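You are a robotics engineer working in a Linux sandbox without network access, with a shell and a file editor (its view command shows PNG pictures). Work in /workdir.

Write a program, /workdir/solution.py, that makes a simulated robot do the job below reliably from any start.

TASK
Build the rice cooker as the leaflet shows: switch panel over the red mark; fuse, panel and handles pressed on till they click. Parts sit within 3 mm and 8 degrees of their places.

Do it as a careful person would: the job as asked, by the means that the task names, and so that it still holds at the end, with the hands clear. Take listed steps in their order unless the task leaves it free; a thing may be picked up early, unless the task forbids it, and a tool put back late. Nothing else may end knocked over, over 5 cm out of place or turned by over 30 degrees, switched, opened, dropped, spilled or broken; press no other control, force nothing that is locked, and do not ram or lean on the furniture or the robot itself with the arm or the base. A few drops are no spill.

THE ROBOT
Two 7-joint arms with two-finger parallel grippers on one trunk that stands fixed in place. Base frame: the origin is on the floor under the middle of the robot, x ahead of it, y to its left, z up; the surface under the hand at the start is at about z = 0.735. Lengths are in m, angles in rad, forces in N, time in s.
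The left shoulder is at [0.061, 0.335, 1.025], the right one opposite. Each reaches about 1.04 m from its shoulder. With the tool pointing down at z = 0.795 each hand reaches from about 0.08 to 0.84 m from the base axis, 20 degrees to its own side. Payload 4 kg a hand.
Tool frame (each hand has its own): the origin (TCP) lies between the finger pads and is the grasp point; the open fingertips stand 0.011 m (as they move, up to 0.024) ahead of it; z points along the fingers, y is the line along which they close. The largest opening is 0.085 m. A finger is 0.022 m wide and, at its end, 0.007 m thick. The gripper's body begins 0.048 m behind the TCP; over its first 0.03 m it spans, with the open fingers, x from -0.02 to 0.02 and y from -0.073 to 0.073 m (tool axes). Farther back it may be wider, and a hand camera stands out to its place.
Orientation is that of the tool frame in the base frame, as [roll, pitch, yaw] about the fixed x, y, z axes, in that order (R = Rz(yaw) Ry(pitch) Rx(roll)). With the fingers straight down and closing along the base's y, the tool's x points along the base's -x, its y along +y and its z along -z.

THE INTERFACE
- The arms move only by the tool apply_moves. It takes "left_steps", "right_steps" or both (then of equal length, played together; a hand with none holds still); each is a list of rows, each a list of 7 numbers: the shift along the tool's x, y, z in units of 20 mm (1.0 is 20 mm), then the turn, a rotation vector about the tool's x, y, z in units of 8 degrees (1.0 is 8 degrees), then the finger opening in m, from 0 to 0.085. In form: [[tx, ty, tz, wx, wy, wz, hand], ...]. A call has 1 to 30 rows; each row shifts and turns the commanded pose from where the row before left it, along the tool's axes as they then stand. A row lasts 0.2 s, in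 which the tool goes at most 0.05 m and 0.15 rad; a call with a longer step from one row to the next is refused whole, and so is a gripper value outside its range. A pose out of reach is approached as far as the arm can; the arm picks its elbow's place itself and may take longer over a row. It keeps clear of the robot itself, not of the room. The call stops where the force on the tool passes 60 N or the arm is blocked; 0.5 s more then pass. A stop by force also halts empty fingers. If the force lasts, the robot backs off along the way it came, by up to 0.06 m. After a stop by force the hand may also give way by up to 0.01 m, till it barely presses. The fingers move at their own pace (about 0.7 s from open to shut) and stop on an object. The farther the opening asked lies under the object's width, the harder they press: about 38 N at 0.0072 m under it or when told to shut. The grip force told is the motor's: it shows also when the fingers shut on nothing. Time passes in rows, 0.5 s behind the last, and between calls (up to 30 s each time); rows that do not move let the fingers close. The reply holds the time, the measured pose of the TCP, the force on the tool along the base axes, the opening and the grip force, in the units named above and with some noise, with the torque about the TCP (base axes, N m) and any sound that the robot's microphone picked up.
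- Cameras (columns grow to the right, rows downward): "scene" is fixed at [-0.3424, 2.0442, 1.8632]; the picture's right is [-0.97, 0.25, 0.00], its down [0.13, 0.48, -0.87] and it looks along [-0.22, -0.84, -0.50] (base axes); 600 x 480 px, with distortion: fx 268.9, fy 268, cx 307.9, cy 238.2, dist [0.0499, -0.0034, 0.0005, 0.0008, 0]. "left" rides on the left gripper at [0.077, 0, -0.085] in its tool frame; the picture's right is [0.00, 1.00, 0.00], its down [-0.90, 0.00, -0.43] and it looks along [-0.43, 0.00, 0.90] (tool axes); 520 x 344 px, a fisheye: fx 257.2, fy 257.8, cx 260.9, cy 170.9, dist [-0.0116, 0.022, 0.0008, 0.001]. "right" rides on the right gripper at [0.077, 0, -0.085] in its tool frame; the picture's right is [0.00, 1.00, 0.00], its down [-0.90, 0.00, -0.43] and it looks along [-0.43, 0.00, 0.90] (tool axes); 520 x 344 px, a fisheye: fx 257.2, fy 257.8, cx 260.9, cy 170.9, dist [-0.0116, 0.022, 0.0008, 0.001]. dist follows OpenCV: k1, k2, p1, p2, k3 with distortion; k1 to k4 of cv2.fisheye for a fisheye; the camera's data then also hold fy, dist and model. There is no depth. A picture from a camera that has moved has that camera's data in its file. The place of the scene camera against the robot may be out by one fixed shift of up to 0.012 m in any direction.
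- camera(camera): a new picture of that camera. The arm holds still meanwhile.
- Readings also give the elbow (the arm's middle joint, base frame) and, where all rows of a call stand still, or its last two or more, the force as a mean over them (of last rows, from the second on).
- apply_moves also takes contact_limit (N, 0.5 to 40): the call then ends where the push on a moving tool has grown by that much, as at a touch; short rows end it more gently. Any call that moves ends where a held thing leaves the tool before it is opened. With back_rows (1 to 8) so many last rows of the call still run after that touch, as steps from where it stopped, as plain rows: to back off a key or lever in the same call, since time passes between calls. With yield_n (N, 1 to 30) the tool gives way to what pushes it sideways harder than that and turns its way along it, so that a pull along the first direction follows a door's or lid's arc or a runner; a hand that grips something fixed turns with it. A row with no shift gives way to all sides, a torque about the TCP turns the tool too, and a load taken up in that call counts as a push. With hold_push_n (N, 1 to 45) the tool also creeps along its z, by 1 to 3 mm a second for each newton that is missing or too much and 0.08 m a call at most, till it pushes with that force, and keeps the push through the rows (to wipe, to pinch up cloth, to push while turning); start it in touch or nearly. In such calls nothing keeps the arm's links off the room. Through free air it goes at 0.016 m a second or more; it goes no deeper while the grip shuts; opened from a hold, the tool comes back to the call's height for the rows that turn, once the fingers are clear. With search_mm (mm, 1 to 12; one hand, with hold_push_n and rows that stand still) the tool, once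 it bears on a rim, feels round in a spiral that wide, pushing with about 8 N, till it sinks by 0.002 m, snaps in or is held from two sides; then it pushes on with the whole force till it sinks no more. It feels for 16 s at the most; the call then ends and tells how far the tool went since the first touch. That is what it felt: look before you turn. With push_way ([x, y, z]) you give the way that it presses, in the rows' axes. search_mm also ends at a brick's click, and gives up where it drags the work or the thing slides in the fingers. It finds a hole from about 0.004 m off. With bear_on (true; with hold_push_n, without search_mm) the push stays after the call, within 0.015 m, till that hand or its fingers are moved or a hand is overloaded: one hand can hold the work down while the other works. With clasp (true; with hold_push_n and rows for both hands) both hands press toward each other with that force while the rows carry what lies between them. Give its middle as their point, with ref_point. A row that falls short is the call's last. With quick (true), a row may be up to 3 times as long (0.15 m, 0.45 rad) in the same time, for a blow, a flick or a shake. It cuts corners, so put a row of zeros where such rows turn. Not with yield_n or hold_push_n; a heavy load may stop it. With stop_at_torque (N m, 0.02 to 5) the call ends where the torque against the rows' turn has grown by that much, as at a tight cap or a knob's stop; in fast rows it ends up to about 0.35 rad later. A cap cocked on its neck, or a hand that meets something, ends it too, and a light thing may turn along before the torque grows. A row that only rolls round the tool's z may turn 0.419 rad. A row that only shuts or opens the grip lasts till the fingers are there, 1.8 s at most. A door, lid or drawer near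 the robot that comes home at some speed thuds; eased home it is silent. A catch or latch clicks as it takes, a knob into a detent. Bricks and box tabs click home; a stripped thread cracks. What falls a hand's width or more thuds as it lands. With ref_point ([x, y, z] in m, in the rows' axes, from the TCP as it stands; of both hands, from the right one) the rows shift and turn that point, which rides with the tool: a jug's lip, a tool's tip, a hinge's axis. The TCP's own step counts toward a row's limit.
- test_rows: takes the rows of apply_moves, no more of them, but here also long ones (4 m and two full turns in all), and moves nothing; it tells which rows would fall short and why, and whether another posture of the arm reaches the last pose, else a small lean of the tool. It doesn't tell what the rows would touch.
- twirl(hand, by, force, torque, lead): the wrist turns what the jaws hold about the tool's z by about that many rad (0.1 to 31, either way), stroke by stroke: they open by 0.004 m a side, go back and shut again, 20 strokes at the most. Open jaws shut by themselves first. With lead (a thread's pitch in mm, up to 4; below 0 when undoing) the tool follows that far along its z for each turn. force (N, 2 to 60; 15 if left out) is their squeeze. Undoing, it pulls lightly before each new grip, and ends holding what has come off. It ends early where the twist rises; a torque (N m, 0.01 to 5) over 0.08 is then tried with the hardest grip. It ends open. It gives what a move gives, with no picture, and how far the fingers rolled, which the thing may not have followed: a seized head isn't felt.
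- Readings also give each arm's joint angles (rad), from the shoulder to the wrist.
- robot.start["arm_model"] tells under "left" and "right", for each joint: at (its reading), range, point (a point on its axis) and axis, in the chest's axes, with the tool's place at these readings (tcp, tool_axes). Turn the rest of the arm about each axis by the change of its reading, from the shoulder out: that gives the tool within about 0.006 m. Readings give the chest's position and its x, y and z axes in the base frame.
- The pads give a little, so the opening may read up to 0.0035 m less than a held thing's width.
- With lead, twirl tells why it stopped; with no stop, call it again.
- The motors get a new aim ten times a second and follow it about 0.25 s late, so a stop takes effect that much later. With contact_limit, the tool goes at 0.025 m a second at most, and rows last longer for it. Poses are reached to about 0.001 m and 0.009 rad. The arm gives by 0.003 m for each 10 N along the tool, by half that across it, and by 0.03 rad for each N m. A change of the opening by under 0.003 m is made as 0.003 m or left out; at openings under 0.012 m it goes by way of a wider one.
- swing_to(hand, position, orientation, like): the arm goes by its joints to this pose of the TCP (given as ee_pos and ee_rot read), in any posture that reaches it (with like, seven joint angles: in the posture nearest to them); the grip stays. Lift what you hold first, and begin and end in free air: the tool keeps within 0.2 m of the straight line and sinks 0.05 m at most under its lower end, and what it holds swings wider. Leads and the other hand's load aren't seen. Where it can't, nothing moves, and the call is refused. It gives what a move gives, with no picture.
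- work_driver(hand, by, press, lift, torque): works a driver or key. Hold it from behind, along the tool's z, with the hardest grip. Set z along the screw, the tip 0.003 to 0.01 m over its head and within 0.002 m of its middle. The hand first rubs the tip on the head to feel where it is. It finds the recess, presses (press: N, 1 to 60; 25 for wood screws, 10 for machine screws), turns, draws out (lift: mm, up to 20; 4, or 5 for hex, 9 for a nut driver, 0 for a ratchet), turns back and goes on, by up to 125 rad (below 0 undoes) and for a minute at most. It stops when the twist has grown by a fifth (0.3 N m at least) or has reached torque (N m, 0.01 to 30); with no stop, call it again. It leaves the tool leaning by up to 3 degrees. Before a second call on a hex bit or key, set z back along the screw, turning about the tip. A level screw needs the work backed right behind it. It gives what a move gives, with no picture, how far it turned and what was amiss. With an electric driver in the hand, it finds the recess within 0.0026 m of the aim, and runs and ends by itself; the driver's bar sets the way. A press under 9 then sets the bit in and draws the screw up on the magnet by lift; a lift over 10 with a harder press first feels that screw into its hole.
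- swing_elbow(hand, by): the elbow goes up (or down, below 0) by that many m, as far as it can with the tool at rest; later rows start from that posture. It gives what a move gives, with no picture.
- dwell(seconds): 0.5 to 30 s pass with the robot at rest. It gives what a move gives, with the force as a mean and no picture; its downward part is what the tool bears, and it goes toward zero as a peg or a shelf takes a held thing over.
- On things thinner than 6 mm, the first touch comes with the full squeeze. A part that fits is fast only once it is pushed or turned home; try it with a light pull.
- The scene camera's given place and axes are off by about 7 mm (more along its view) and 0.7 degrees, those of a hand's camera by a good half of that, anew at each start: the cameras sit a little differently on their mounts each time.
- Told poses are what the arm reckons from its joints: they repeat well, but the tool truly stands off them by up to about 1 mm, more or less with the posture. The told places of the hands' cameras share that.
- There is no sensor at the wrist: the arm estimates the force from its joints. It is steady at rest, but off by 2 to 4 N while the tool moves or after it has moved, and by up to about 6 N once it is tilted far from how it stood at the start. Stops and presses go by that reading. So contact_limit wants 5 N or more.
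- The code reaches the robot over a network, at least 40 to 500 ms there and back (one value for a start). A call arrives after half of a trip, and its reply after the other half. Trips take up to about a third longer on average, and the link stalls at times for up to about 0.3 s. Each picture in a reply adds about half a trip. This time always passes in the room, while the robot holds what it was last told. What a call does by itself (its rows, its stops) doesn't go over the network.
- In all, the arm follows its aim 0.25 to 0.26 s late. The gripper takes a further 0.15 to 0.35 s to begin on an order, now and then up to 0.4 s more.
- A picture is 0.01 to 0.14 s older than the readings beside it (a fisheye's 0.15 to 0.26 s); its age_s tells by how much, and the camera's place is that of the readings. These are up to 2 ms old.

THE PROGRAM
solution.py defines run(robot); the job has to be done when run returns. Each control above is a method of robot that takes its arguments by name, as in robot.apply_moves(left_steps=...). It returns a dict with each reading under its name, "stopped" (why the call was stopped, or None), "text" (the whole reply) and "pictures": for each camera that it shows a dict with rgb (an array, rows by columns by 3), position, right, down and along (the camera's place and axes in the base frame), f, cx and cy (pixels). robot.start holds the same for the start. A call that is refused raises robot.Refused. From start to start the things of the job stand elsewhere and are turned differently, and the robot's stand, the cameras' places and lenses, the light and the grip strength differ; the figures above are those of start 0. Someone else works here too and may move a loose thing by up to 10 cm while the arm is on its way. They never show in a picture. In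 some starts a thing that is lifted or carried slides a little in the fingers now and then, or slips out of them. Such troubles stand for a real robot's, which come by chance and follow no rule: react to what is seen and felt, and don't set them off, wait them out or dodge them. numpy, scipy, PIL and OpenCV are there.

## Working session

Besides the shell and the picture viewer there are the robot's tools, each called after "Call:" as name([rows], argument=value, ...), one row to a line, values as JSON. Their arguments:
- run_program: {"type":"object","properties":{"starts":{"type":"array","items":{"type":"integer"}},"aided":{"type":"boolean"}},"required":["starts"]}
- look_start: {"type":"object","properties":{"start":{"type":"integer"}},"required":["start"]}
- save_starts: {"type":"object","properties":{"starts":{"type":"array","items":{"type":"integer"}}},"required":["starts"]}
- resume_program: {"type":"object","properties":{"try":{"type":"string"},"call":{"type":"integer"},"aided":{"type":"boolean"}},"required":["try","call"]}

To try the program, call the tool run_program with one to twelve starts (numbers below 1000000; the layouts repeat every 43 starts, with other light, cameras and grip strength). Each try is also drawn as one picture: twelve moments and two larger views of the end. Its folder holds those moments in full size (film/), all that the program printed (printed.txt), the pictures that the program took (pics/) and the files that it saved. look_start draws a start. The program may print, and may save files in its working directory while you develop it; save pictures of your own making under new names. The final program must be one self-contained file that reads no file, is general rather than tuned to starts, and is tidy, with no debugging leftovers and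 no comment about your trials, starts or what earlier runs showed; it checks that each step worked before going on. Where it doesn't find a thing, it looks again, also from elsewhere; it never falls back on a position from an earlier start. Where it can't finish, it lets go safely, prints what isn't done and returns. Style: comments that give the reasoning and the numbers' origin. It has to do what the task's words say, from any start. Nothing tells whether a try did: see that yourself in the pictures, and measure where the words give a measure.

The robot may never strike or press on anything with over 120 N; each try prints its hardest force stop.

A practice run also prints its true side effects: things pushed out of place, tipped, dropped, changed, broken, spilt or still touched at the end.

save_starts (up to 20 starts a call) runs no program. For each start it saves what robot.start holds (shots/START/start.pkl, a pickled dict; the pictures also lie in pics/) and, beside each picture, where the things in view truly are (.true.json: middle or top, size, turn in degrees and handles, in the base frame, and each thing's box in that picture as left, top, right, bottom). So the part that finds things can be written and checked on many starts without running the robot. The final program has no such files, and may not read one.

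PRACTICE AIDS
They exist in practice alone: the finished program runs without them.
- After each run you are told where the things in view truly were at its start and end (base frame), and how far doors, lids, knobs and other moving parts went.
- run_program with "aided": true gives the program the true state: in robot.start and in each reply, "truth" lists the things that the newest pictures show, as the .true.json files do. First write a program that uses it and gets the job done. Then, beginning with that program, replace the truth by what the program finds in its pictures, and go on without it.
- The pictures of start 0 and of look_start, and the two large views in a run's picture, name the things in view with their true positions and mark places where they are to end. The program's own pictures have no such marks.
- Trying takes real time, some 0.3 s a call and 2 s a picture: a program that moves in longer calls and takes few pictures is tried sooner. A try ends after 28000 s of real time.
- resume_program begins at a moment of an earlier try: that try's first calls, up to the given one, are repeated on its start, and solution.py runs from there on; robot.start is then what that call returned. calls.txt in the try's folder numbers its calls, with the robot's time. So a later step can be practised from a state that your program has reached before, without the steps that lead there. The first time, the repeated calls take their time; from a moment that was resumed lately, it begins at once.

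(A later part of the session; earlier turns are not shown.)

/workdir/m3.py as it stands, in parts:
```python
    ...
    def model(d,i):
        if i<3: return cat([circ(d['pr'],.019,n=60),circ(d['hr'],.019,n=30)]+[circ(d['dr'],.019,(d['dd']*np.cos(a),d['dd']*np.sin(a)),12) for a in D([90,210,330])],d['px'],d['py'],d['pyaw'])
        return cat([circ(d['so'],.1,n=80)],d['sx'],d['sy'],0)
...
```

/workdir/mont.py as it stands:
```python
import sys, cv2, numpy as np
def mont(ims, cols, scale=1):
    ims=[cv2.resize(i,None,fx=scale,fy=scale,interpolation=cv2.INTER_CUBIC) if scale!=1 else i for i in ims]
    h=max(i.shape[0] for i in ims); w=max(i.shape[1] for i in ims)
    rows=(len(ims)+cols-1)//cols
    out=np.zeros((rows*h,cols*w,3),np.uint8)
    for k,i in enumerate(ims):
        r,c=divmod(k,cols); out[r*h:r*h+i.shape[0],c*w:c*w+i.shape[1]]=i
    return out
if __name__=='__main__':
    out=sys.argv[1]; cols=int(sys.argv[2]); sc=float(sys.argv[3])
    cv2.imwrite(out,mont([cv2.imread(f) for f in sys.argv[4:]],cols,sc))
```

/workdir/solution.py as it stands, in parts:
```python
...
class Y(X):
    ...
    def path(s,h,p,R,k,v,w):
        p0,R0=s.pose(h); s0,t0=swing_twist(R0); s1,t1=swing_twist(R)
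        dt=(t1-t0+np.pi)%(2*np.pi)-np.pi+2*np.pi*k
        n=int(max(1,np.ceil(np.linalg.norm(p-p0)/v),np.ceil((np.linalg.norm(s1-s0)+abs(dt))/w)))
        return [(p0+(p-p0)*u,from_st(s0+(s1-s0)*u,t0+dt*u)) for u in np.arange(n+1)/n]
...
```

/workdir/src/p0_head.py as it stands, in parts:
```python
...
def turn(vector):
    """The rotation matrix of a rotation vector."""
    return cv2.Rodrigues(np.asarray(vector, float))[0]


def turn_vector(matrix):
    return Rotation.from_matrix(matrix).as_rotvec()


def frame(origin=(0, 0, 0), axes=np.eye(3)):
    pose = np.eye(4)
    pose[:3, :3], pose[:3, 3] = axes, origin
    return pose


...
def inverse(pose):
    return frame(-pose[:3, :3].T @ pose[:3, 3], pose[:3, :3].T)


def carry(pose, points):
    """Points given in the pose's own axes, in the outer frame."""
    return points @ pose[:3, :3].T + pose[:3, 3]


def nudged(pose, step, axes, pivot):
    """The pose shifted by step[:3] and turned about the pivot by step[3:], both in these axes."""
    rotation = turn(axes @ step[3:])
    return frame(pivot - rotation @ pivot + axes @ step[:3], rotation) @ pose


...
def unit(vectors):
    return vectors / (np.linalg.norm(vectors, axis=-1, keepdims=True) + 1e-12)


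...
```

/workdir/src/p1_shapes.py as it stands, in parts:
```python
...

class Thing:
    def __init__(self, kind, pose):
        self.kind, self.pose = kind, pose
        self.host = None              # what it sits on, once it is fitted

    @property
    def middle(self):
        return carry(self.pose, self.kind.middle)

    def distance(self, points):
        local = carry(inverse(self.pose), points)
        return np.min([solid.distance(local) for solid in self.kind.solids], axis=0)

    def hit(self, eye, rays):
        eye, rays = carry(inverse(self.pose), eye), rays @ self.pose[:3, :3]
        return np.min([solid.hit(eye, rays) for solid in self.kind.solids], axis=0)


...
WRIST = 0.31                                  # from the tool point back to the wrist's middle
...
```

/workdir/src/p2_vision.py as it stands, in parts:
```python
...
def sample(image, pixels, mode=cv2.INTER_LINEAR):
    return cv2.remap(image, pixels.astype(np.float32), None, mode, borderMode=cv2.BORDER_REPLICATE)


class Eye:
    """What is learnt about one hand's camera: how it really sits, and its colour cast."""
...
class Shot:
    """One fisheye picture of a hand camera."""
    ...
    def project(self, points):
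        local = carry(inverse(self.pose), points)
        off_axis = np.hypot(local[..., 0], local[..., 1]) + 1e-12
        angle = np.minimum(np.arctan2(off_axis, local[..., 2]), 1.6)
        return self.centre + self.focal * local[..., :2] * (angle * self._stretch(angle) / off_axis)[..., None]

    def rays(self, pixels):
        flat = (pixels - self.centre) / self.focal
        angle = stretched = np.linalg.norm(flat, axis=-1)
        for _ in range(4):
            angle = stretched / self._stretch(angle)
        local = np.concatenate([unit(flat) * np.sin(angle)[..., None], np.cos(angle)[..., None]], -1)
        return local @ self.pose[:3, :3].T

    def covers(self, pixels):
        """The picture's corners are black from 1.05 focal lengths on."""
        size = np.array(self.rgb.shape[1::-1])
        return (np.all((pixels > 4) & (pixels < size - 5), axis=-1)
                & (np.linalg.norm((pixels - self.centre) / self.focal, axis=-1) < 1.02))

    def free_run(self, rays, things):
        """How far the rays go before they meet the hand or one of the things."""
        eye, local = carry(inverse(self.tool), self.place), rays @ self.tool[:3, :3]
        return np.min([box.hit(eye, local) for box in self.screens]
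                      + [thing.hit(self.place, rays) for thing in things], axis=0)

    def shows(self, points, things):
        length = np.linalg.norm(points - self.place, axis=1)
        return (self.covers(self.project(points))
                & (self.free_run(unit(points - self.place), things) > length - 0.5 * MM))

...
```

View /workdir/v/a.png

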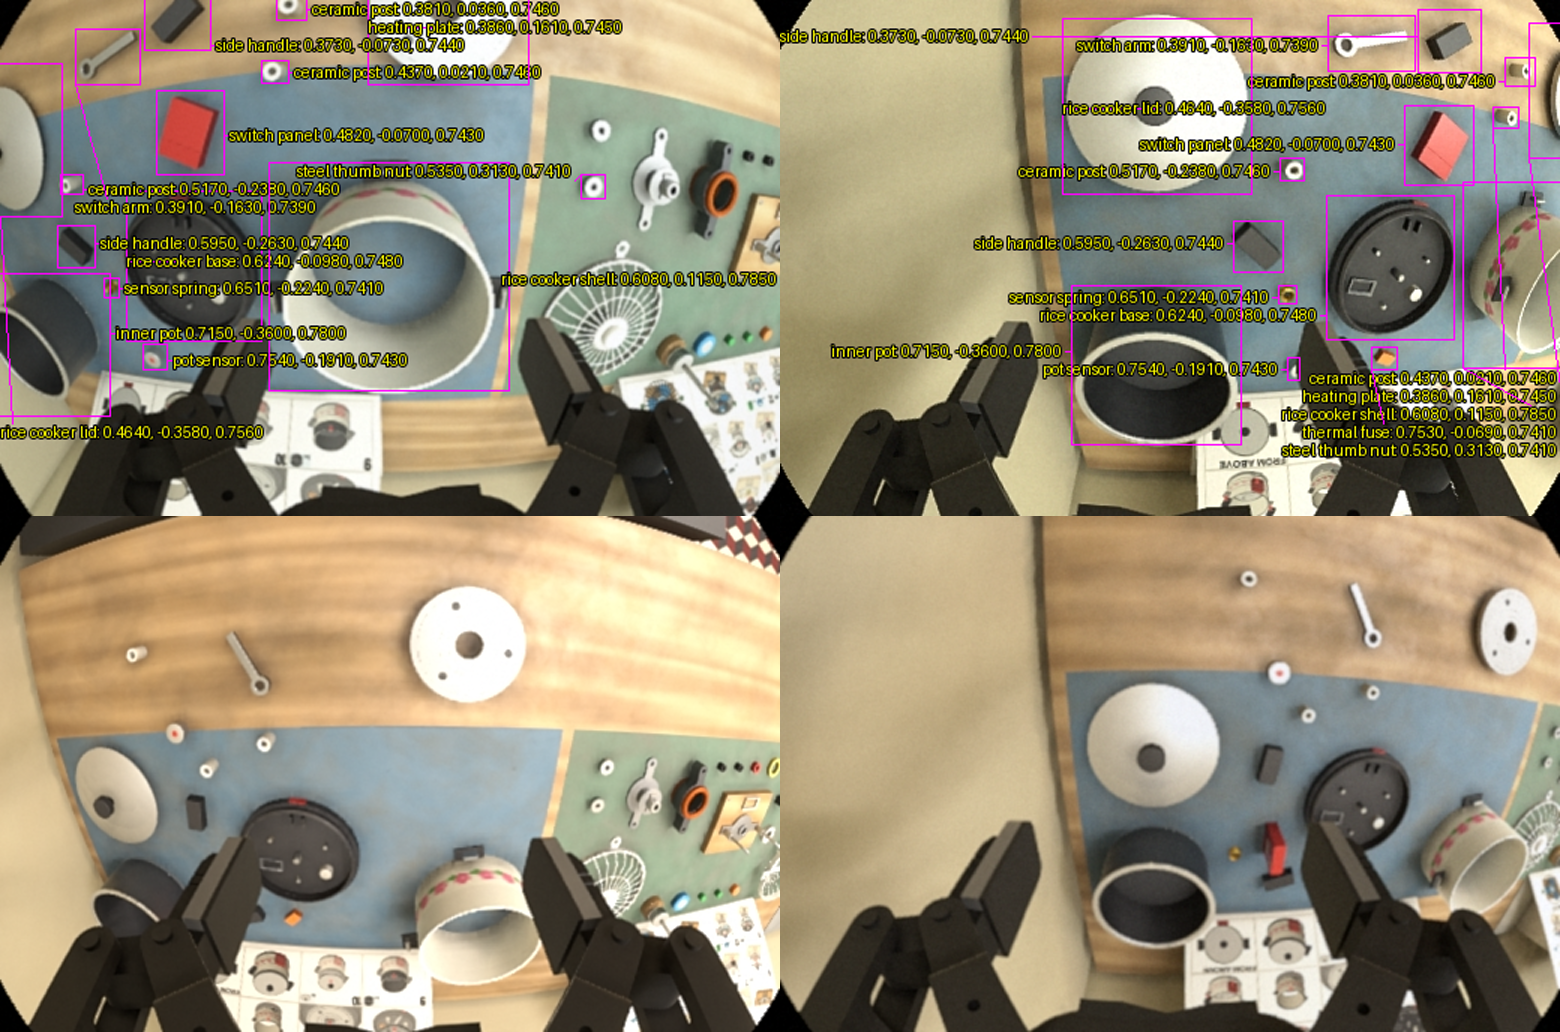

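```bash
cd /workdir && python -c "
import pickle,cv2,numpy as np
from mont import mont
for r in ('005','006'):
    log,moves=pickle.load(open(f'runs/{r}_start0/log.pkl','rb'))
    print([(i,l[0],l[1]) for i,l in enumerate(log)])
    ims=[]
    for i,l in enumerate(log):
        im=l[2]['rgb'][...,::-1].copy(); cv2.putText(im,f'{i} {l[0]}',(60,20),0,0.6,(0,255,255),2); ims.append(im)
    cv2.imwrite(f'v/m{r}.png',mont(ims,6,0.62))
"; cat runs/005_start0/solution.py | tail -50; python -c "
import pickle
s=pickle.load(open('/workdir/shots/0/start.pkl','rb'))
for k,v in s.items():
    if k!='pictures': print(k,v)
print({k:v for k,v in s['pictures']['left'].items() if k!='rgb'})
"
```

```text
[(0, 'base', 'right'), (1, 'base', 'right'), (2, 'base', 'right'), (3, 'base', 'right'), (4, 'base', 'right'), (5, 'base', 'right'), (6, 'base', 'right'), (7, 'base', 'right'), (8, 'post', 'right'), (9, 'post', 'right'), (10, 'post', 'right'), (11, 'spring', 'right'), (12, 'spring', 'right'), (13, 'sensor', 'right'), (14, 'sensor', 'right'), (15, 'fuse', 'right'), (16, 'fuse', 'right'), (17, 'panel', 'right'), (18, 'panel', 'right'), (19, 'panel', 'right'), (20, 'arm', 'right'), (21, 'arm', 'right'), (22, 'arm', 'right'), (23, 'handle', 'right'), (24, 'handle', 'right'), (25, 'lid', 'right'), (26, 'lid', 'right'), (27, 'pot', 'right'), (28, 'pot', 'right'), (29, 'plate', 'left'), (30, 'plate', 'left'), (31, 'plate', 'left'), (32, 'shell', 'left'), (33, 'shell', 'left'), (34, 'shell', 'left'), (35, 'shell', 'left')]
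[(0, 'hand', 'right'), (1, 'hand', 'right'), (2, 'shell', 'left'), (3, 'shell', 'left'), (4, 'shell', 'left'), (5, 'shell', 'left'), (6, 'shell', 'left'), (7, 'settle', 'right'), (8, 'settle', 'right'), (9, 'settle', 'right'), (10, 'open', 'right'), (11, 'open', 'right'), (12, 'open', 'right'), (13, 'held', 'right'), (14, 'held', 'right'), (15, 'held', 'right'), (16, 'held', 'right'), (17, 'done', 'right')]
        pa=s.path(h,p,R,0,v,w)
        for a,b in pa: q,e=s.k[h].ik(q,a,b)
        if abs(q[6])>np.pi:
            best=None
            for k in(-1,1):
                q2=np.array(s.last[h+'_joint angles']);pb=s.path(h,p,R,k,v,w)
                for a,b in pb: q2,e=s.k[h].ik(q2,a,b)
                if abs(q2[6])<abs(q[6]): q=q2;pa=pb
        rows=[]
        for (a,A),(b,B) in zip(pa,pa[1:]):
            rows.append([float(x) for x in [*(A.T@(b-a)/0.02),*(Rot.from_matrix(A.T@B).as_rotvec()/D(8)),s.open[h]]])
        for i in range(0,len(rows),30):
            s.last=s.r.apply_moves(**{h+'_steps':rows[i:i+30]},**kw)
            if s.last['stopped']: break
        p1,R1=s.pose(h)
        s.moves.append((h,p,R,q,{k:v for k,v in s.last.items() if k not in('pictures','truth')}))
        if show: print('go',h[0],np.round(p,3),'err',np.round((p1-p)*1000,1),round(np.degrees(Rot.from_matrix(R1.T@R).magnitude()),2),'q',np.round(s.last[h+'_joint angles'],2),'pred',np.round(q[[0,2,6]],2),'F',s.last[h+'_ft_force'],s.last['stopped'] or '')
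        return s.last
    def cam(s,c,name=None):
        r=s.r.camera(camera=c)
        s.log.append((name,c,r['pictures'][c],{k:v for k,v in s.last.items() if k not in('pictures','truth')},r.get('truth')))
        return r
    def save(s):
        pickle.dump((s.log,s.moves),open('log.pkl','wb'))
def run(robot):
    x=Y(robot)
    x.go('left',[0.35,0.4,1.02],Rz(D(-30))@DOWN)
    def look(name,t,views,h='right'):
        for az,el,d in views:
            p,R=look_pose(t,d,D(az),D(el))
            x.go(h,p,R); x.cam(h,name)
    x.go('right',[0.55,-0.15,0.95],Rz(D(20))@DOWN)
    look('base',[0.624,-0.098,0.745],[(20,64.5,0.2),(20,45,0.18),(65,50,0.18),(110,64.5,0.19),(110,90,0.19),(180,70,0.19),(225,75,0.19),(270,90,0.22)])
    x.go('right',[0.55,-0.2,0.9],Rz(D(120))@DOWN)
    look('post',[0.517,-0.238,0.746],[(120,90,0.15),(120,64.5,0.14),(30,45,0.14)])
    look('spring',[0.651,-0.224,0.741],[(30,45,0.14),(30,85,0.15)])
    look('sensor',[0.754,-0.191,0.743],[(30,64,0.15),(30,40,0.14)])
    look('fuse',[0.753,-0.069,0.741],[(40,50,0.15),(70,40,0.15)])
    x.go('right',[0.5,-0.1,0.9],Rz(D(40))@DOWN)
    look('panel',[0.482,-0.07,0.743],[(60,64,0.15),(110,40,0.16),(155,40,0.16)])
    look('arm',[0.391,-0.163,0.739],[(155,64,0.15),(110,90,0.15),(110,40,0.15)])
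    look('handle',[0.373,-0.073,0.744],[(110,40,0.15),(110,80,0.15)])
    x.go('right',[0.45,-0.2,0.95],Rz(D(40))@DOWN)
    look('lid',[0.464,-0.358,0.756],[(90,80,0.25),(120,40,0.22)])
    look('pot',[0.715,-0.36,0.8],[(40,80,0.25),(30,40,0.25)])
    x.go('right',[0.45,-0.3,1.0],Rz(D(40))@DOWN)
    look('plate',[0.386,0.161,0.745],[(-40,64,0.2),(-90,90,0.18),(-90,35,0.18)],'left')
    x.go('left',[0.45,0.15,0.95],Rz(D(-40))@DOWN)
    look('shell',[0.608,0.115,0.8],[(-30,64,0.27),(-90,80,0.25),(-90,45,0.25),(-30,40,0.25)],'left')
    x.save()
stopped None
text time_s: 0.0
left_ee_pos: [0.5301, 0.1189, 0.9844]
left_ee_rot: [3.141, 0.0, -3.141]
left_ft_force: [0.0, 0.0, 0.0]
left_torque: [0.0, 0.0, 0.0]
left_opening: 0.0853
left_grip_force: 0.1
left_joint angles: [0.103, 0.602, -0.56, 1.318, 0.316, 1.309, 2.475]
left_elbow: [0.2951, 0.3119, 1.3729]
right_ee_pos: [0.5224, -0.347, 0.9963]
right_ee_rot: [-3.142, 0.002, -3.14]
right_ft_force: [0.0, 0.0, 0.0]
right_torque: [0.0, 0.0, 0.0]
right_opening: 0.0853
right_grip_force: 0.0
right_joint angles: [0.527, 0.499, 0.887, 1.531, -0.396, 1.299, -2.733]
right_elbow: [0.242, -0.2332, 1.392]
chest position: [0.0001, 0.0, 1.0248]
chest axes: [[1.0, 0.0, 0.0], [0.0, 1.0, 0.0], [0.0, 0.0, 1.0]]
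time_s 0.0
left_ee_pos [0.5301, 0.1189, 0.9844]
left_ee_rot [3.141, 0.0, -3.141]
left_ft_force [0.0, 0.0, 0.0]
left_torque [0.0, 0.0, 0.0]
left_opening 0.0853
left_grip_force 0.1
left_joint angles [0.103, 0.602, -0.56, 1.318, 0.316, 1.309, 2.475]
left_elbow [0.2951, 0.3119, 1.3729]
right_ee_pos [0.5224, -0.347, 0.9963]
right_ee_rot [-3.142, 0.002, -3.14]
right_ft_force [0.0, 0.0, 0.0]
right_torque [0.0, 0.0, 0.0]
right_opening 0.0853
right_grip_force 0.0
right_joint angles [0.527, 0.499, 0.887, 1.531, -0.396, 1.299, -2.733]
right_elbow [0.242, -0.2332, 1.392]
chest position [0.0001, 0.0, 1.0248]
chest axes [[1.0, 0.0, 0.0], [0.0, 1.0, 0.0], [0.0, 0.0, 1.0]]
arm_model {'left': {'at': [0.10367, 0.60266, -0.5606, 1.31755, 0.3166, 1.3097, 2.4754], 'range': [[-3.05433, 3.05433], [-2.19911, 2.19911], [-3.05433, 3.05433], [0.03491, 2.53073], [-3.05433, 3.05433], [-2.04204, 2.04204], [-3.05433, 3.05433]], 'point': [[0.06, 0.33, -0.1284], [0.0606, 0.3353, 0.0], [0.1798, 0.3293, 0.1733], [0.2951, 0.3119, 0.3486], [0.4501, 0.1825, 0.2967], [0.5305, 0.1191, 0.2693], [0.5303, 0.1189, 0.1018]], 'axis': [[0.0, 0.0, -1.0], [0.1036, 0.9946, 0.0], [0.5638, -0.0587, 0.8239], [0.5234, 0.797, -0.3014], [0.7598, -0.5966, -0.2583], [0.6175, 0.7866, -0.0006], [-0.0005, -0.0004, -1.0]], 'slides': [False, False, False, False, False, False, False], 'tcp': [0.5302, 0.1189, -0.0402], 'tool_axes': [[-1.0, -0.0007, 0.0005], [-0.0007, 1.0, -0.0004], [-0.0005, -0.0004, -1.0]]}, 'right': {'at': [0.52709, 0.49864, 0.88698, 1.5303, -0.39584, 1.29905, -2.73319], 'range': [[-3.05433, 3.05433], [-2.19911, 2.19911], [-3.05433, 3.05433], [0.03491, 2.53073], [-3.05433, 3.05433], [-2.04204, 2.04204], [-3.05433, 3.05433]], 'point': [[0.06, -0.33, -0.1284], [0.0627, -0.3346, 0.0], [0.1529, -0.2895, 0.1848], [0.2415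, -0.2333, 0.3672], [0.4278, -0.307, 0.3093], [0.5217, -0.3472, 0.2811], [0.5222, -0.347, 0.1137]], 'axis': [[0.0, 0.0, 1.0], [-0.503, 0.8643, 0.0], [-0.4133, -0.2405, -0.8783], [0.2706, 0.8885, -0.3707], [-0.8855, 0.3808, 0.2662], [0.3953, 0.9186, 0.001], [-0.0025, 0.0, 1.0]], 'slides': [False, False, False, False, False, False, False], 'tcp': [0.5225, -0.347, -0.0284], 'tool_axes': [[-1.0, -0.0019, -0.0025], [-0.0019, 1.0, 0.0], [0.0025, 0.0, -1.0]]}}
{'position': array([0.4538, 0.1197, 1.0691]), 'right': array([-1.3e-03,  1.0e+00, -2.0e-04]), 'down': array([0.903 , 0.0012, 0.4295]), 'along': array([ 4.295e-01,  3.000e-04, -9.030e-01]), 'f': 257.2, 'cx': 260.9, 'cy': 170.9, 'fy': 257.8, 'dist': array([-0.0116,  0.022 ,  0.0008,  0.001 ]), 'model': 'fisheye', 'age_s': 0.194}
```

View /workdir/v/m005.png

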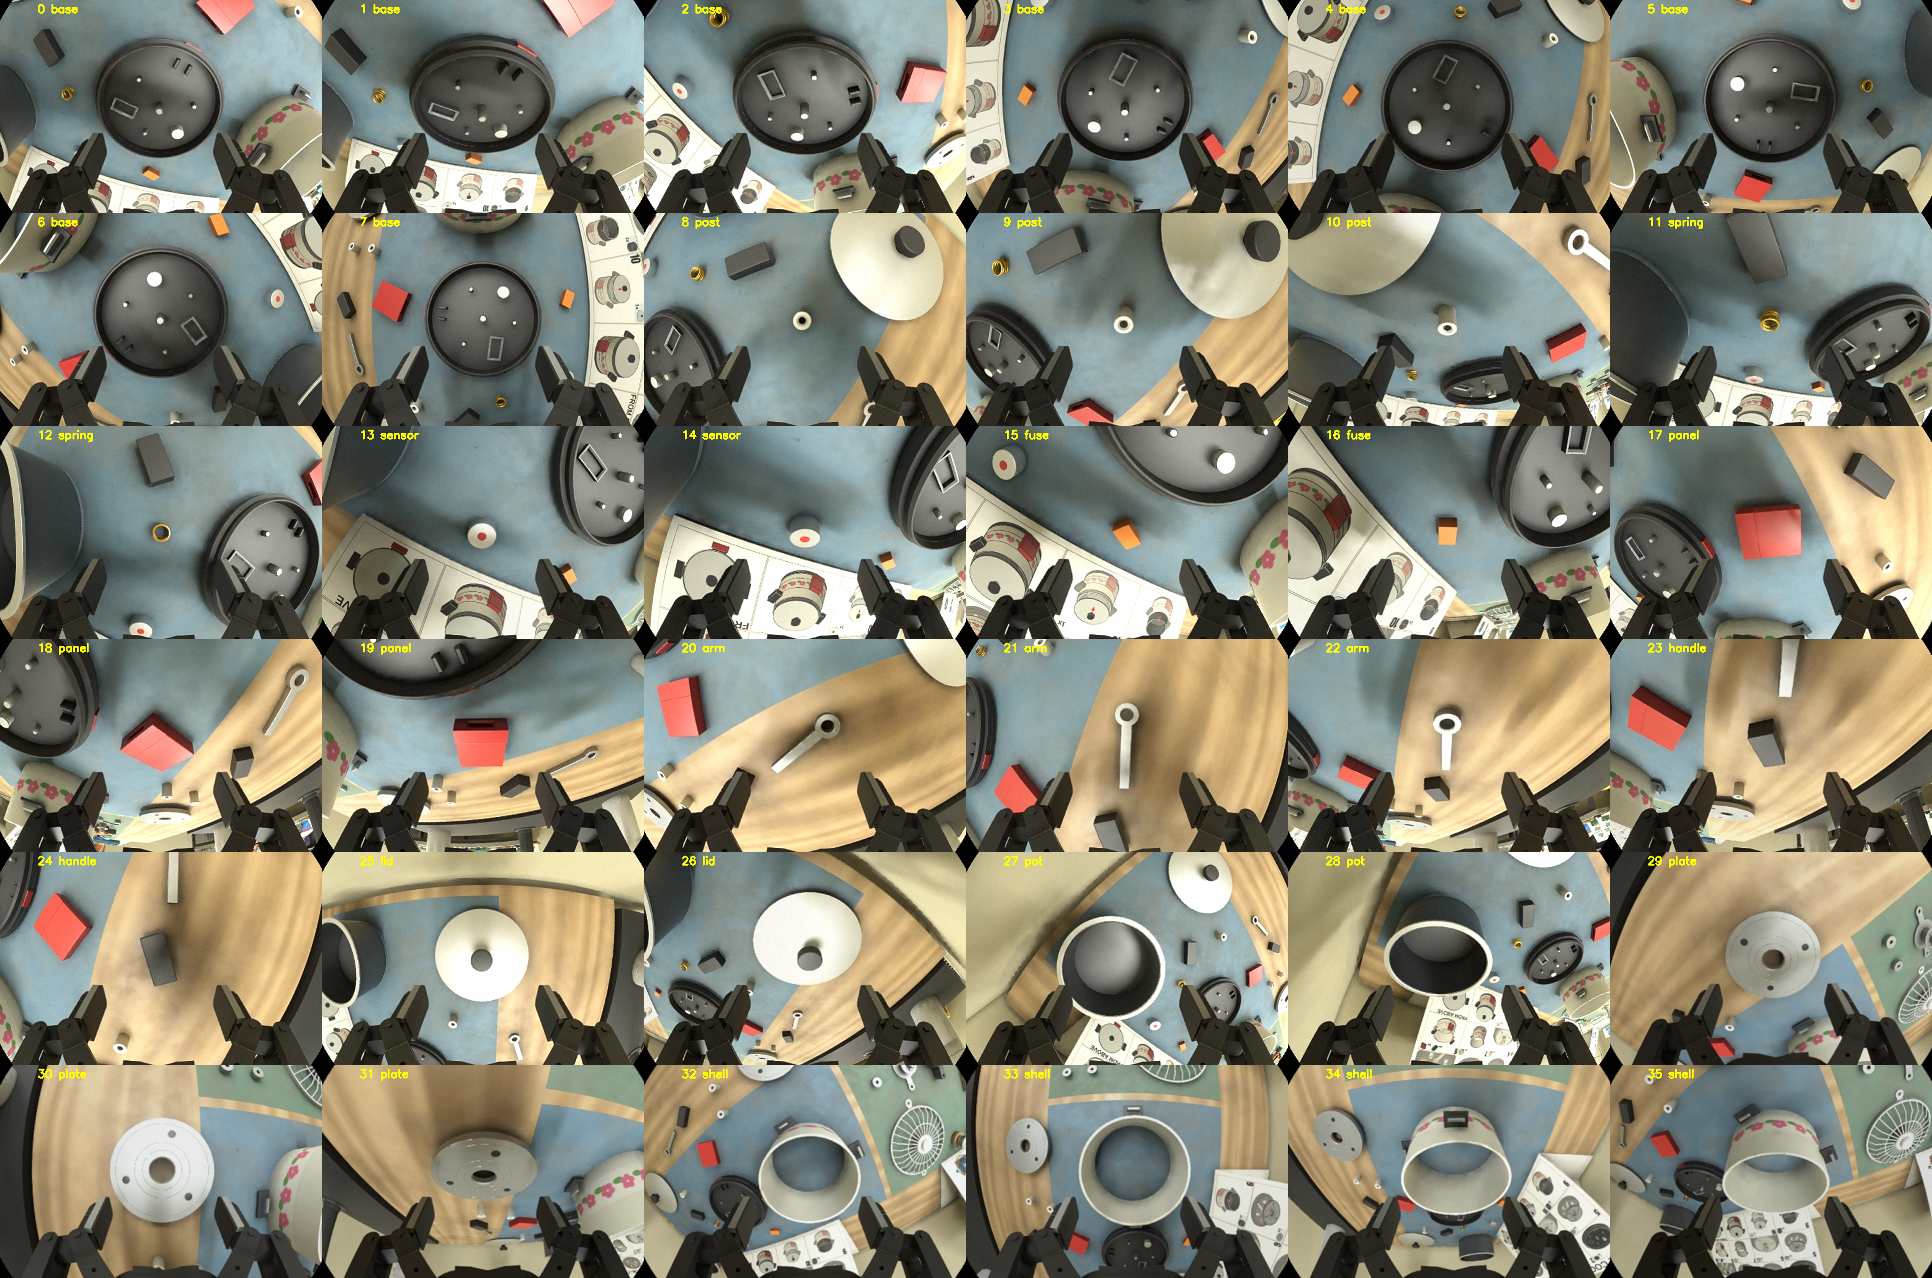

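View /workdir/v/m006.png

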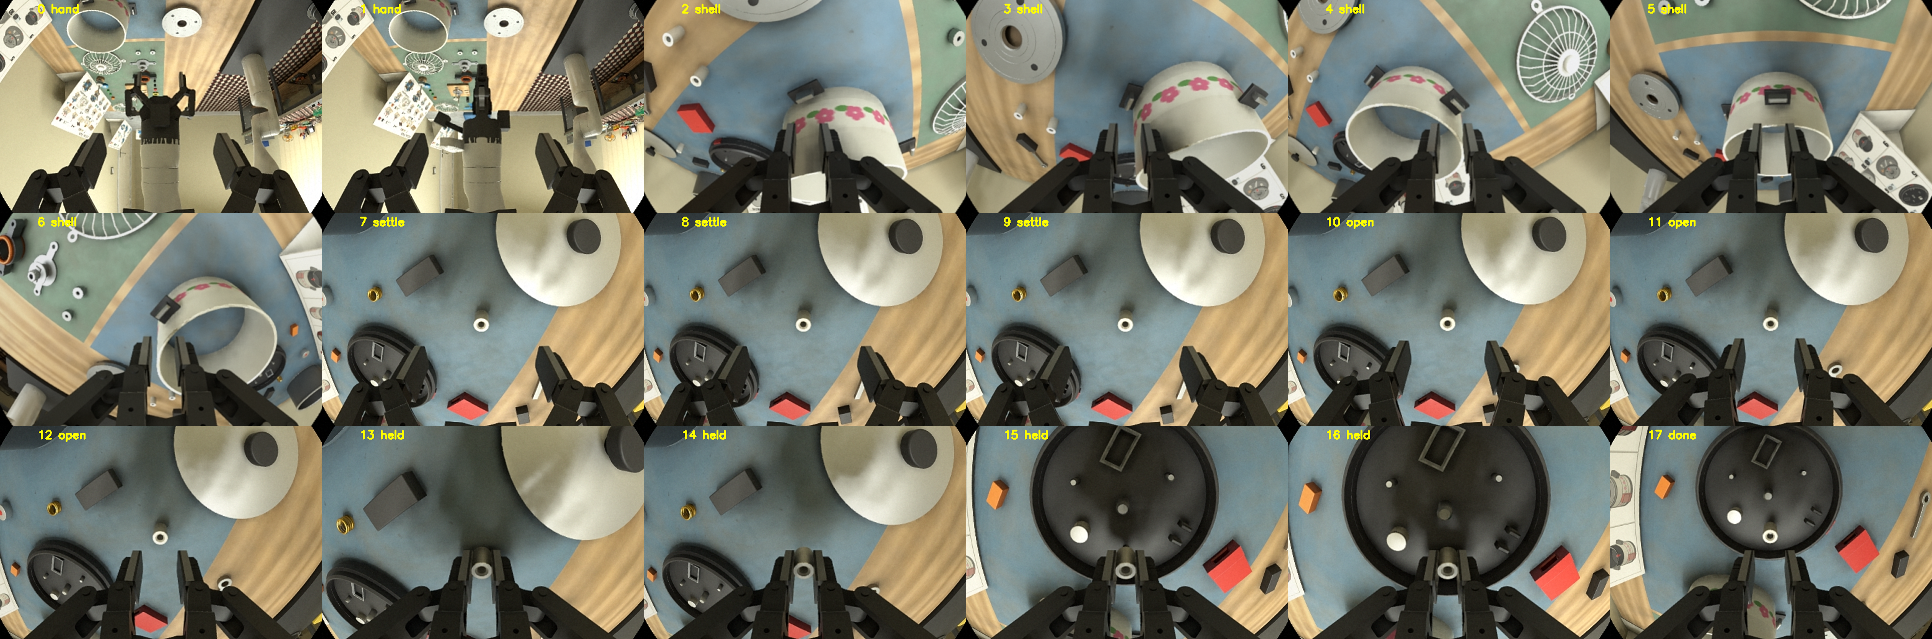

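```bash
cd /workdir && cat > src/p3_arm.py <<'EOF'


# ---------------------------------------------------------------- arms

OPEN = 85 * MM
STRETCH = 0.725         # shoulder to wrist: 10 mm short of a straight arm
PACE, TURNING = 45 * MM, 0.14                 # a row may take 50 mm and 0.15 rad
FINGERS_DOWN = np.diag([-1.0, 1, -1])


def tool_axes(heading, lean=(0, 0, 0)):
    """Fingers down with the camera facing along the heading, then leant by a level turn."""
    return turn(lean) @ turn(heading * Z) @ FINGERS_DOWN


def heading_and_lean(pose):
    hinge = np.cross(-Z, pose[:3, 2])
    lean = unit(hinge) * np.arctan2(np.linalg.norm(hinge), -pose[2, 2])
    level = turn(-lean) @ pose[:3, :3] @ FINGERS_DOWN
    return np.arctan2(level[1, 0], level[0, 0]), lean


def glide(start, end, laps=0, pace=PACE):
    """Poses, one a row, on the straight line; laps adds whole turns to the shortest turn."""
    (heading, lean), (last_heading, last_lean) = heading_and_lean(start), heading_and_lean(end)
    swing = (last_heading - heading + np.pi) % (2 * np.pi) - np.pi + 2 * np.pi * laps
    shift, tip = end[:3, 3] - start[:3, 3], last_lean - lean
    count = 1 + int(max(np.linalg.norm(shift) / pace, np.hypot(swing, np.linalg.norm(tip)) / TURNING))
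    return [frame(start[:3, 3] + share * shift, tool_axes(heading + share * swing, lean + share * tip))
            for share in np.arange(1, count + 1) / count]


class Chain:
    """The joints of one arm, from the robot's own model of it."""

    def __init__(self, model, chest):
        self.zero, self.limits = np.array(model["at"]), np.array(model["range"])
        self.axes = unit(np.array(model["axis"]) @ chest[:3, :3].T)
        self.points = carry(chest, np.array(model["point"]))
        self.tool = chest @ frame(
            model["tcp"], Rotation.from_matrix(np.transpose(model["tool_axes"])).as_matrix())
        self.shoulder = self.points[1]

    def forward(self, angles):
        """The tool's pose, and a point and the direction of each joint's axis."""
        rotation, shift, points, axes = np.eye(3), np.zeros(3), [], []
        for axis, point, change in zip(self.axes, self.points, angles - self.zero):
            points.append(rotation @ point + shift)
            axes.append(rotation @ axis)
            rotation = rotation @ turn(axis * change)
            shift = points[-1] - rotation @ point
        return frame(shift, rotation) @ self.tool, np.array(points), np.array(axes)

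    def follow(self, angles, poses, spare):
        """The joint angles and elbow places on the way through these poses, or None where a
        joint gets nearer to its limit than spare. Like the robot, it moves the joints least."""
        least = np.minimum(self.limits[:, 0] + spare, angles - 0.01)
        most = np.maximum(self.limits[:, 1] - spare, angles + 0.01)
        elbows = []
        for pose in poses:
            for _ in range(2):
                tool, points, axes = self.forward(angles)
                miss = np.r_[pose[:3, 3] - tool[:3, 3],
                             cv2.Rodrigues(pose[:3, :3] @ tool[:3, :3].T)[0][:, 0]]
                rates = np.c_[np.cross(axes, tool[:3, 3] - points), axes]
                angles = angles + rates @ np.linalg.solve(rates.T @ rates + 1e-4 * np.eye(6), miss)
            if np.any(angles < least) or np.any(angles > most):
                return None
            elbows.append(points[3])
        return angles, np.array(elbows)

    def stretch(self, pose):
        return np.linalg.norm(pose[:3, 3] - WRIST * pose[:3, 2] - self.shoulder)

    def drawn_in(self, pose):
        """The pose, shifted level toward the shoulder as far as is needed to reach it."""
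        out = pose[:3, 3] - WRIST * pose[:3, 2] - self.shoulder
        excess = np.linalg.norm(out[:2]) - np.sqrt(max(STRETCH ** 2 - out[2] ** 2, 0))
        return frame(-max(excess, 0) * unit(out * (1, 1, 0))) @ pose


class Hand:
    """One arm with its gripper and camera."""

    def __init__(self, robot, side):
        self.robot, self.side, self.eye = robot, side, Eye()
        start = robot.start
        self.chain = Chain(start["arm_model"][side],
                           frame(start["chest position"], np.transpose(start["chest axes"])))
        self.load = self.hold = None          # what it carries, and that thing's pose in the tool
        self.read(start)
        self.aim, self.asked = self.pose, OPEN

    def read(self, reply):
        def own(name):
            return np.array(reply[f"{self.side}_{name}"])

        self.pose = frame(own("ee_pos"), Rotation.from_euler("xyz", own("ee_rot")).as_matrix())
        self.angles, self.force = own("joint angles"), own("ft_force")
        self.opening, self.stopped = float(own("opening")), reply["stopped"]
        if self.load:
            self.load.pose = self.pose @ self.hold
        return reply

    def play(self, poses, **options):
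        """Go through the poses, one a row. Returns the last reply."""
        for first in range(0, len(poses), 30):
            batch, rows = poses[first:first + 30], []
            for before, after in zip([self.aim] + batch, batch):
                step = inverse(before) @ after
                rows.append([*(step[:3, 3] / (20 * MM)).tolist(),
                             *(turn_vector(step[:3, :3]) / (8 * DEG)).tolist(), float(self.asked)])
            reply = self.read(self.robot.apply_moves(**{f"{self.side}_steps": rows}, **options))
            # Rows count from the commanded pose, which the arm trails by up to 0.5 mm. So the
            # aim is kept by reckoning, drawn toward the readings, and reset after a stop.
            trail = self.pose[:3, 3] - batch[-1][:3, 3]
            trust = 1 if self.stopped or np.linalg.norm(trail) > 1.5 * MM else 0.25
            twist = turn_vector(self.pose[:3, :3] @ batch[-1][:3, :3].T)
            self.aim = nudged(batch[-1], trust * np.r_[trail, twist], np.eye(3), batch[-1][:3, 3])
            if self.stopped:
                break
        return reply

    def ease_to(self, pose, pace=8 * MM):
        """A slow straight move with two rows of rest, that ends within 0.3 mm."""
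        return self.play(glide(self.aim, pose, pace=pace) + [pose, pose])

    def grip(self, opening):
        self.asked = np.clip(opening, 0, OPEN)
        return self.play([self.aim] * 2)

    def lift_elbow(self):
        """The elbow creeps sideways from move to move; at its highest it is clear of the wall."""
        self.read(self.robot.swing_elbow(hand=self.side, by=0.3))
        self.aim = self.pose

    def look(self):
        reply = self.read(self.robot.camera(camera=self.side))
        return Shot(reply["pictures"][self.side], self.eye, self.opening)
EOF
cat > src/p2b_find.py <<'EOF'


# ---------------------------------------------------------------- finding things

class Area:
    """A grid of level places, for pictures redrawn as if from straight above."""

    def __init__(self, low, high, cell):
        self.cell = cell
        self.places = np.stack(np.meshgrid(*map(np.arange, low, high, (cell, cell))), -1)

    def pixels(self, shot, z):
        """Where the shot shows each place at that height (worked out coarsely, then spread)."""
        shape = self.places.shape[1::-1]
        coarse = cv2.resize(self.places, (shape[0] // 3, shape[1] // 3))
        return cv2.resize(shot.project(np.dstack([coarse, np.full(coarse.shape[:2], z)])), shape)


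def find_mat(shots):
    """The pose of the blue mat. The wall, the leaflet and the next workplace keep their
    places around it. None if too little of it is in sight."""
    area = Area((0.1, -0.9), (1.1, 0.7), 5 * MM)
    votes, colours = np.zeros(area.places.shape[:2], np.float32), []
    for shot in shots:
        pixels = area.pixels(shot, BENCH_Z)
        red, green, blue = np.moveaxis(sample(shot.rgb, pixels).astype(float), -1, 0)
        seen = sample(shot.open_view([]), pixels) > 0.5
        bluish = seen & (blue > 1.12 * red) & (blue > 0.97 * green) & (green > 1.05 * red) & (blue > 50)
        votes += bluish.astype(float) - 0.3 * (seen & ~bluish)
        colours.append(np.c_[red[bluish], green[bluish], blue[bluish]])
    best = 0, None
    offsets = np.stack(np.meshgrid(*[np.arange(-80, 81) * area.cell] * 2), -1)
    for heading in np.arange(-20, 21, 1) * DEG:
        inside = np.all(np.abs(offsets @ turn(heading * Z)[:2, :2]) < MAT_HALF, axis=-1)
        score = cv2.filter2D(votes, -1, inside.astype(np.float32), borderType=cv2.BORDER_CONSTANT)
        if score.max() / inside.sum() > best[0]:
            place = area.places[np.unravel_index(score.argmax(), score.shape)]
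            best = score.max() / inside.sum(), frame((*place, BENCH_Z), turn(heading * Z))
    return best, colours
EOF
python - <<'EOF'
import re
p='/workdir/src/p2_vision.py'
s=open(p).read()
s=s.replace('''    def shows(self, points, things):''','''    def open_view(self, things):
        """A mask of the picture: 1 where neither the hand nor one of the things is in the way."""
        shape = self.rgb.shape[1::-1]
        grid = np.stack(np.meshgrid(*[np.arange(1.5, size, 4) for size in shape]), -1)
        pixels = grid.reshape(-1, 2)
        free = self.covers(pixels) & np.isinf(self.free_run(self.rays(pixels), things))
        return cv2.resize(free.reshape(grid.shape[:2]).astype(np.float32), shape)

    def shows(self, points, things):''')
open(p,'w').write(s)
p='/workdir/src/p1_shapes.py'
s=open(p).read()
s=s.replace('''class Thing:''','''MAT_HALF = np.array([185, 350]) * MM


class Thing:''')
open(p,'w').write(s)
EOF
cat > build.py <<'EOF'
import sys
parts=sys.argv[1:]
open('/workdir/solution.py','w').write(''.join(open(f'/workdir/src/{p}.py').read() for p in parts))
EOF
cat > lib.py <<'EOF'
import os
for _p in ['p0_head','p1_shapes','p2_vision','p2b_find','p3_arm','p4_plan','p5_job']:
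    _f=f'/workdir/src/{_p}.py'
    if os.path.exists(_f): exec(compile(open(_f).read(),_f,'exec'))
EOF
cat > tm.py <<'EOF'
from lib import *
import pickle,time
for s in range(20):
    st=pickle.load(open(f'shots/{s}/start.pkl','rb'))
    shots=[Shot(st['pictures'][h],Eye(),0.085) for h in('left','right')]
    t=time.time();(sc,p),col=find_mat(shots)
    print(s,round(sc,2),p[:2,3].round(3),round(np.arctan2(p[1,0],p[0,0])/DEG),[np.median(c,0) for c in col],[len(c) for c in col],st['left_ee_pos'],st['right_ee_pos'],round(time.time()-t,1))
EOF
python tm.py
```

```text
0 0.53 [ 0.62  -0.105] 0 [array([103., 124., 131.]), array([127., 149., 151.])] [5067, 3336] [0.5301, 0.1189, 0.9844] [0.5224, -0.347, 0.9963] 0.2
1 0.83 [ 0.615 -0.105] 0 [array([110., 128., 140.]), array([103., 124., 138.])] [5761, 5401] [0.5367, 0.0827, 1.0154] [0.5359, -0.3247, 0.999] 0.2
2 0.0 [0.105 0.275] -16 [array([105.5, 121. , 121. ]), array([138.5, 159. , 157. ])] [528, 168] [0.5299, 0.1198, 0.9743] [0.4826, -0.2511, 1.0689] 0.2
3 0.22 [ 0.615 -0.105] 0 [array([139., 155., 159.]), array([130., 145., 151.])] [2365, 3460] [0.3746, 0.0413, 1.0601] [0.4269, -0.336, 1.0789] 0.2
4 0.0 [0.13  0.425] 0 [array([101., 118., 120.]), array([109., 124., 123.])] [3499, 9] [0.5395, 0.0641, 1.0675] [0.4943, -0.3815, 1.0558] 0.2
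5 0.3 [ 0.615 -0.115] 0 [array([ 85.,  98., 101.]), array([104., 119., 122.])] [2845, 3635] [0.5225, 0.147, 0.985] [0.5189, -0.3528, 1.0004] 0.2
6 0.5 [ 0.62 -0.11] 0 [array([108., 126., 128.]), array([117., 136., 143.])] [3711, 4447] [0.526, 0.1372, 1.0307] [0.5034, -0.3362, 0.9744] 0.2
7 0.17 [0.615 0.035] 0 [array([125., 145., 149.]), array([126., 143., 147.])] [2954, 2393] [0.4518, 0.0849, 1.0273] [0.5226, -0.2908, 0.986] 0.2
8 0.66 [ 0.67  -0.105] 0 [array([117., 135., 141.]), array([ 96., 114., 119.])] [4104, 5061] [0.5317, 0.1126, 1.0248] [0.456, -0.2951, 1.0241] 0.2
9 0.74 [ 0.615 -0.11 ] 0 [array([ 94., 109., 115.]), array([110. , 128. , 135.5])] [4977, 5284] [0.5336, 0.1016, 0.9786] [0.4826, -0.3634, 1.0492] 0.2
10 0.68 [ 0.62  -0.105] 0 [array([ 95., 112., 118.]), array([108., 127., 132.])] [5004, 4638] [0.4532, 0.0781, 1.0342] [0.4871, -0.3386, 1.0735] 0.2
11 0.32 [ 0.62  -0.105] 0 [array([109., 127., 130.]), array([107., 126., 128.])] [3026, 3710] [0.4506, 0.0953, 1.0466] [0.5447, -0.3111, 0.9981] 0.2
12 0.52 [ 0.665 -0.16 ] 0 [array([ 93., 108., 117.]), array([ 96., 111., 117.])] [4023, 3701] [0.4463, 0.1109, 1.0343] [0.4905, -0.3907, 0.9877] 0.2
13 0.63 [ 0.67  -0.105] 0 [array([ 93., 109., 118.]), array([ 96., 110., 115.])] [5537, 3701] [0.5148, 0.1722, 1.0313] [0.4794, -0.2564, 1.0751] 0.2
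14 0.64 [ 0.615 -0.215] 0 [array([ 97., 113., 119.]), array([107., 122., 129.])] [5365, 4237] [0.5408, 0.0523, 1.0825] [0.4704, -0.4097, 1.0279] 0.2
15 0.02 [ 0.935 -0.03 ] -20 [array([103., 116., 119.]), array([115., 130., 133.])] [1636, 1708] [0.5144, 0.1741, 1.0133] [0.4982, -0.2179, 1.0301] 0.2
16 0.18 [ 0.62 -0.11] 0 [array([ 91., 105., 105.]), array([110., 128., 130.])] [1869, 3633] [0.4491, 0.0978, 1.0355] [0.4579, -0.2929, 1.0497] 0.2
17 0.0 [ 1.    -0.005] -20 [array([110.5, 123. , 126. ]), array([129., 143., 148.])] [146, 1483] [0.5202, 0.1588, 0.9764] [0.4179, -0.1934, 1.0695] 0.2
18 0.16 [0.615 0.005] 0 [array([102., 120., 128.]), array([120., 133., 138.])] [5025, 526] [0.451, 0.0867, 1.0416] [0.518, -0.3493, 1.0447] 0.2
19 0.88 [ 0.62  -0.105] 0 [array([ 93., 108., 119.]), array([ 86., 102., 111.])] [5489, 5618] [0.4427, 0.1253, 1.0462] [0.4724, -0.2693, 1.0363] 0.2
```

```bash
cd /workdir && cat > tm.py <<'EOF'
from lib import *
import pickle,time
from mont import mont
sh={8:(.05,0),12:(.05,-.05),13:(.05,0),14:(0,-.1)}
ims=[]
for s in range(20):
    st=pickle.load(open(f'shots/{s}/start.pkl','rb'))
    area=Area((0.1,-0.9),(1.1,0.7),5*MM)
    P=area.places-np.array([.62,-.105])-sh.get(s,(0,0))
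    for h in('left','right'):
        shot=Shot(st['pictures'][h],Eye(),0.085)
        px=area.pixels(shot,BENCH_Z); rgb=sample(shot.rgb,px); seen=sample(shot.open_view([]),px)>.5
        if h=='left': ims.append((rgb*seen[...,None])[...,::-1].astype(np.uint8))
        L=np.log(rgb+4.); u=L[...,2]-L[...,0]; v=L[...,1]-(L[...,0]+L[...,2])/2
        regs=[np.all(np.abs(P)<MAT_HALF,-1),(P[...,0]<-.2)&(P[...,0]>-.33)&(np.abs(P[...,1])<.36),(np.abs(P[...,0])<.18)&(P[...,1]>.38)&(P[...,1]<.7)]
        o=[]
        for r in regs:
            m=r&seen
            o.append(np.array([np.median(u[m]),np.median(v[m]),np.median(L[...,1][m])]) if m.sum()>50 else np.full(3,np.nan))
        print(s,h[0],o[0].round(2),(o[1]-o[0]).round(2),(o[2]-o[0]).round(2))
cv2.imwrite('v/a.png',mont(ims,10,0.9))
EOF
python tm.py 2>&1
```

```text
0 l [0.13 0.05 4.83] [-0.58  0.02  0.22] [-0.14  0.07  0.35]
0 r [0.07 0.07 4.93] [-0.44 -0.01  0.32] [-0.26  0.01  0.35]
1 l [0.16 0.02 4.83] [-0.62  0.03  0.28] [-0.16  0.07  0.32]
1 r [0.19 0.03 4.81] [-0.48 -0.    0.26] [-0.31  0.03  0.16]
2 l [-0.03  0.05  4.8 ] [-0.6   0.03  0.28] [-0.14  0.07  0.32]
2 r [-0.01  0.06  5.08] [-0.38  0.04  0.38] [-0.15  0.04  0.3 ]
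3 l [0.05 0.03 5.03] [-0.64  0.03  0.08] [-0.17  0.07  0.21]
3 r [0.07 0.03 4.88] [-0.5   0.01  0.22] [-0.15  0.04  0.26]
4 l [0.02 0.06 4.82] [-0.57  0.03  0.24] [-0.12  0.07  0.29]
4 r [-0.11  0.06  4.96] [-0.42  0.    0.3 ] [-0.09  0.03  0.26]
5 l [0.04 0.04 4.57] [-0.63  0.03  0.2 ] [-0.15  0.09  0.28]
5 r [0.08 0.05 4.74] [-0.5   0.01  0.38] [-0.32  0.03  0.16]
6 l [0.06 0.06 4.78] [-0.6   0.03  0.31] [-0.14  0.08  0.34]
6 r [0.12 0.05 4.87] [-0.46 -0.    0.38] [-0.29  0.03  0.21]
7 l [0.06 0.05 4.96] [-0.55  0.02  0.28] [-0.15  0.07  0.3 ]
7 r [0.04 0.05 4.89] [-0.48 -0.    0.29] [-0.31  0.03  0.2 ]
8 l [0.09 0.04 4.88] [-0.56  0.01  0.28] [-0.16  0.08  0.37]
8 r [0.16 0.05 4.73] [-0.5  -0.01  0.34] [-0.19  0.04  0.34]
9 l [0.12 0.04 4.66] [-0.64  0.02  0.28] [-0.17  0.08  0.38]
9 r [0.13 0.05 4.81] [-0.46 -0.01  0.41] [-0.31  0.03  0.26]
10 l [0.13 0.05 4.73] [-0.58  0.02  0.31] [-0.16  0.08  0.33]
10 r [0.1  0.06 4.81] [-0.45 -0.    0.44] [-0.15  0.04  0.34]
11 l [0.06 0.05 4.83] [-0.55  0.02  0.28] [-0.15  0.08  0.32]
11 r [0.07 0.06 4.79] [-0.5   0.01  0.34] [-0.32  0.04  0.24]
12 l [0.11 0.04 4.72] [-0.6   0.03  0.18] [-0.11  0.09  0.28]
12 r [0.09 0.05 4.7 ] [-0.51  0.01  0.29] [-0.3   0.04  0.14]
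13 l [0.17 0.04 4.73] [-0.61  0.02  0.3 ] [-0.15  0.08  0.41]
13 r [0.07 0.04 4.67] [-0.49 -0.    0.4 ] [-0.17  0.06  0.34]
14 l [0.12 0.04 4.74] [-0.63  0.02  0.18] [-0.17  0.08  0.26]
14 r [0.09 0.04 4.78] [-0.49 -0.    0.33] [-0.25  0.03  0.18]
15 l [0.01 0.04 4.74] [-0.62  0.03  0.32] [-0.15  0.08  0.32]
15 r [0.04 0.04 4.84] [-0.48 -0.    0.42] [-0.17  0.05  0.29]
16 l [0.01 0.06 4.62] [-0.63  0.03  0.16] [-0.16  0.08  0.29]
16 r [0.06 0.06 4.83] [-0.5   0.    0.25] [-0.16  0.04  0.26]
17 l [-0.08  0.03  4.89] [-0.53  0.02  0.22] [-0.12  0.07  0.3 ]
17 r [0.   0.02 5.  ] [-0.47  0.02  0.22] [-0.13  0.06  0.25]
18 l [0.13 0.05 4.8 ] [-0.62  0.03  0.17] [-0.16  0.08  0.32]
18 r [-0.02  0.02  4.88] [-0.48  0.    0.24] [-0.32  0.04  0.14]
19 l [0.17 0.02 4.72] [-0.63  0.02  0.26] [-0.16  0.08  0.31]
19 r [0.2  0.04 4.62] [-0.5  -0.    0.42] [-0.19  0.04  0.32]
```

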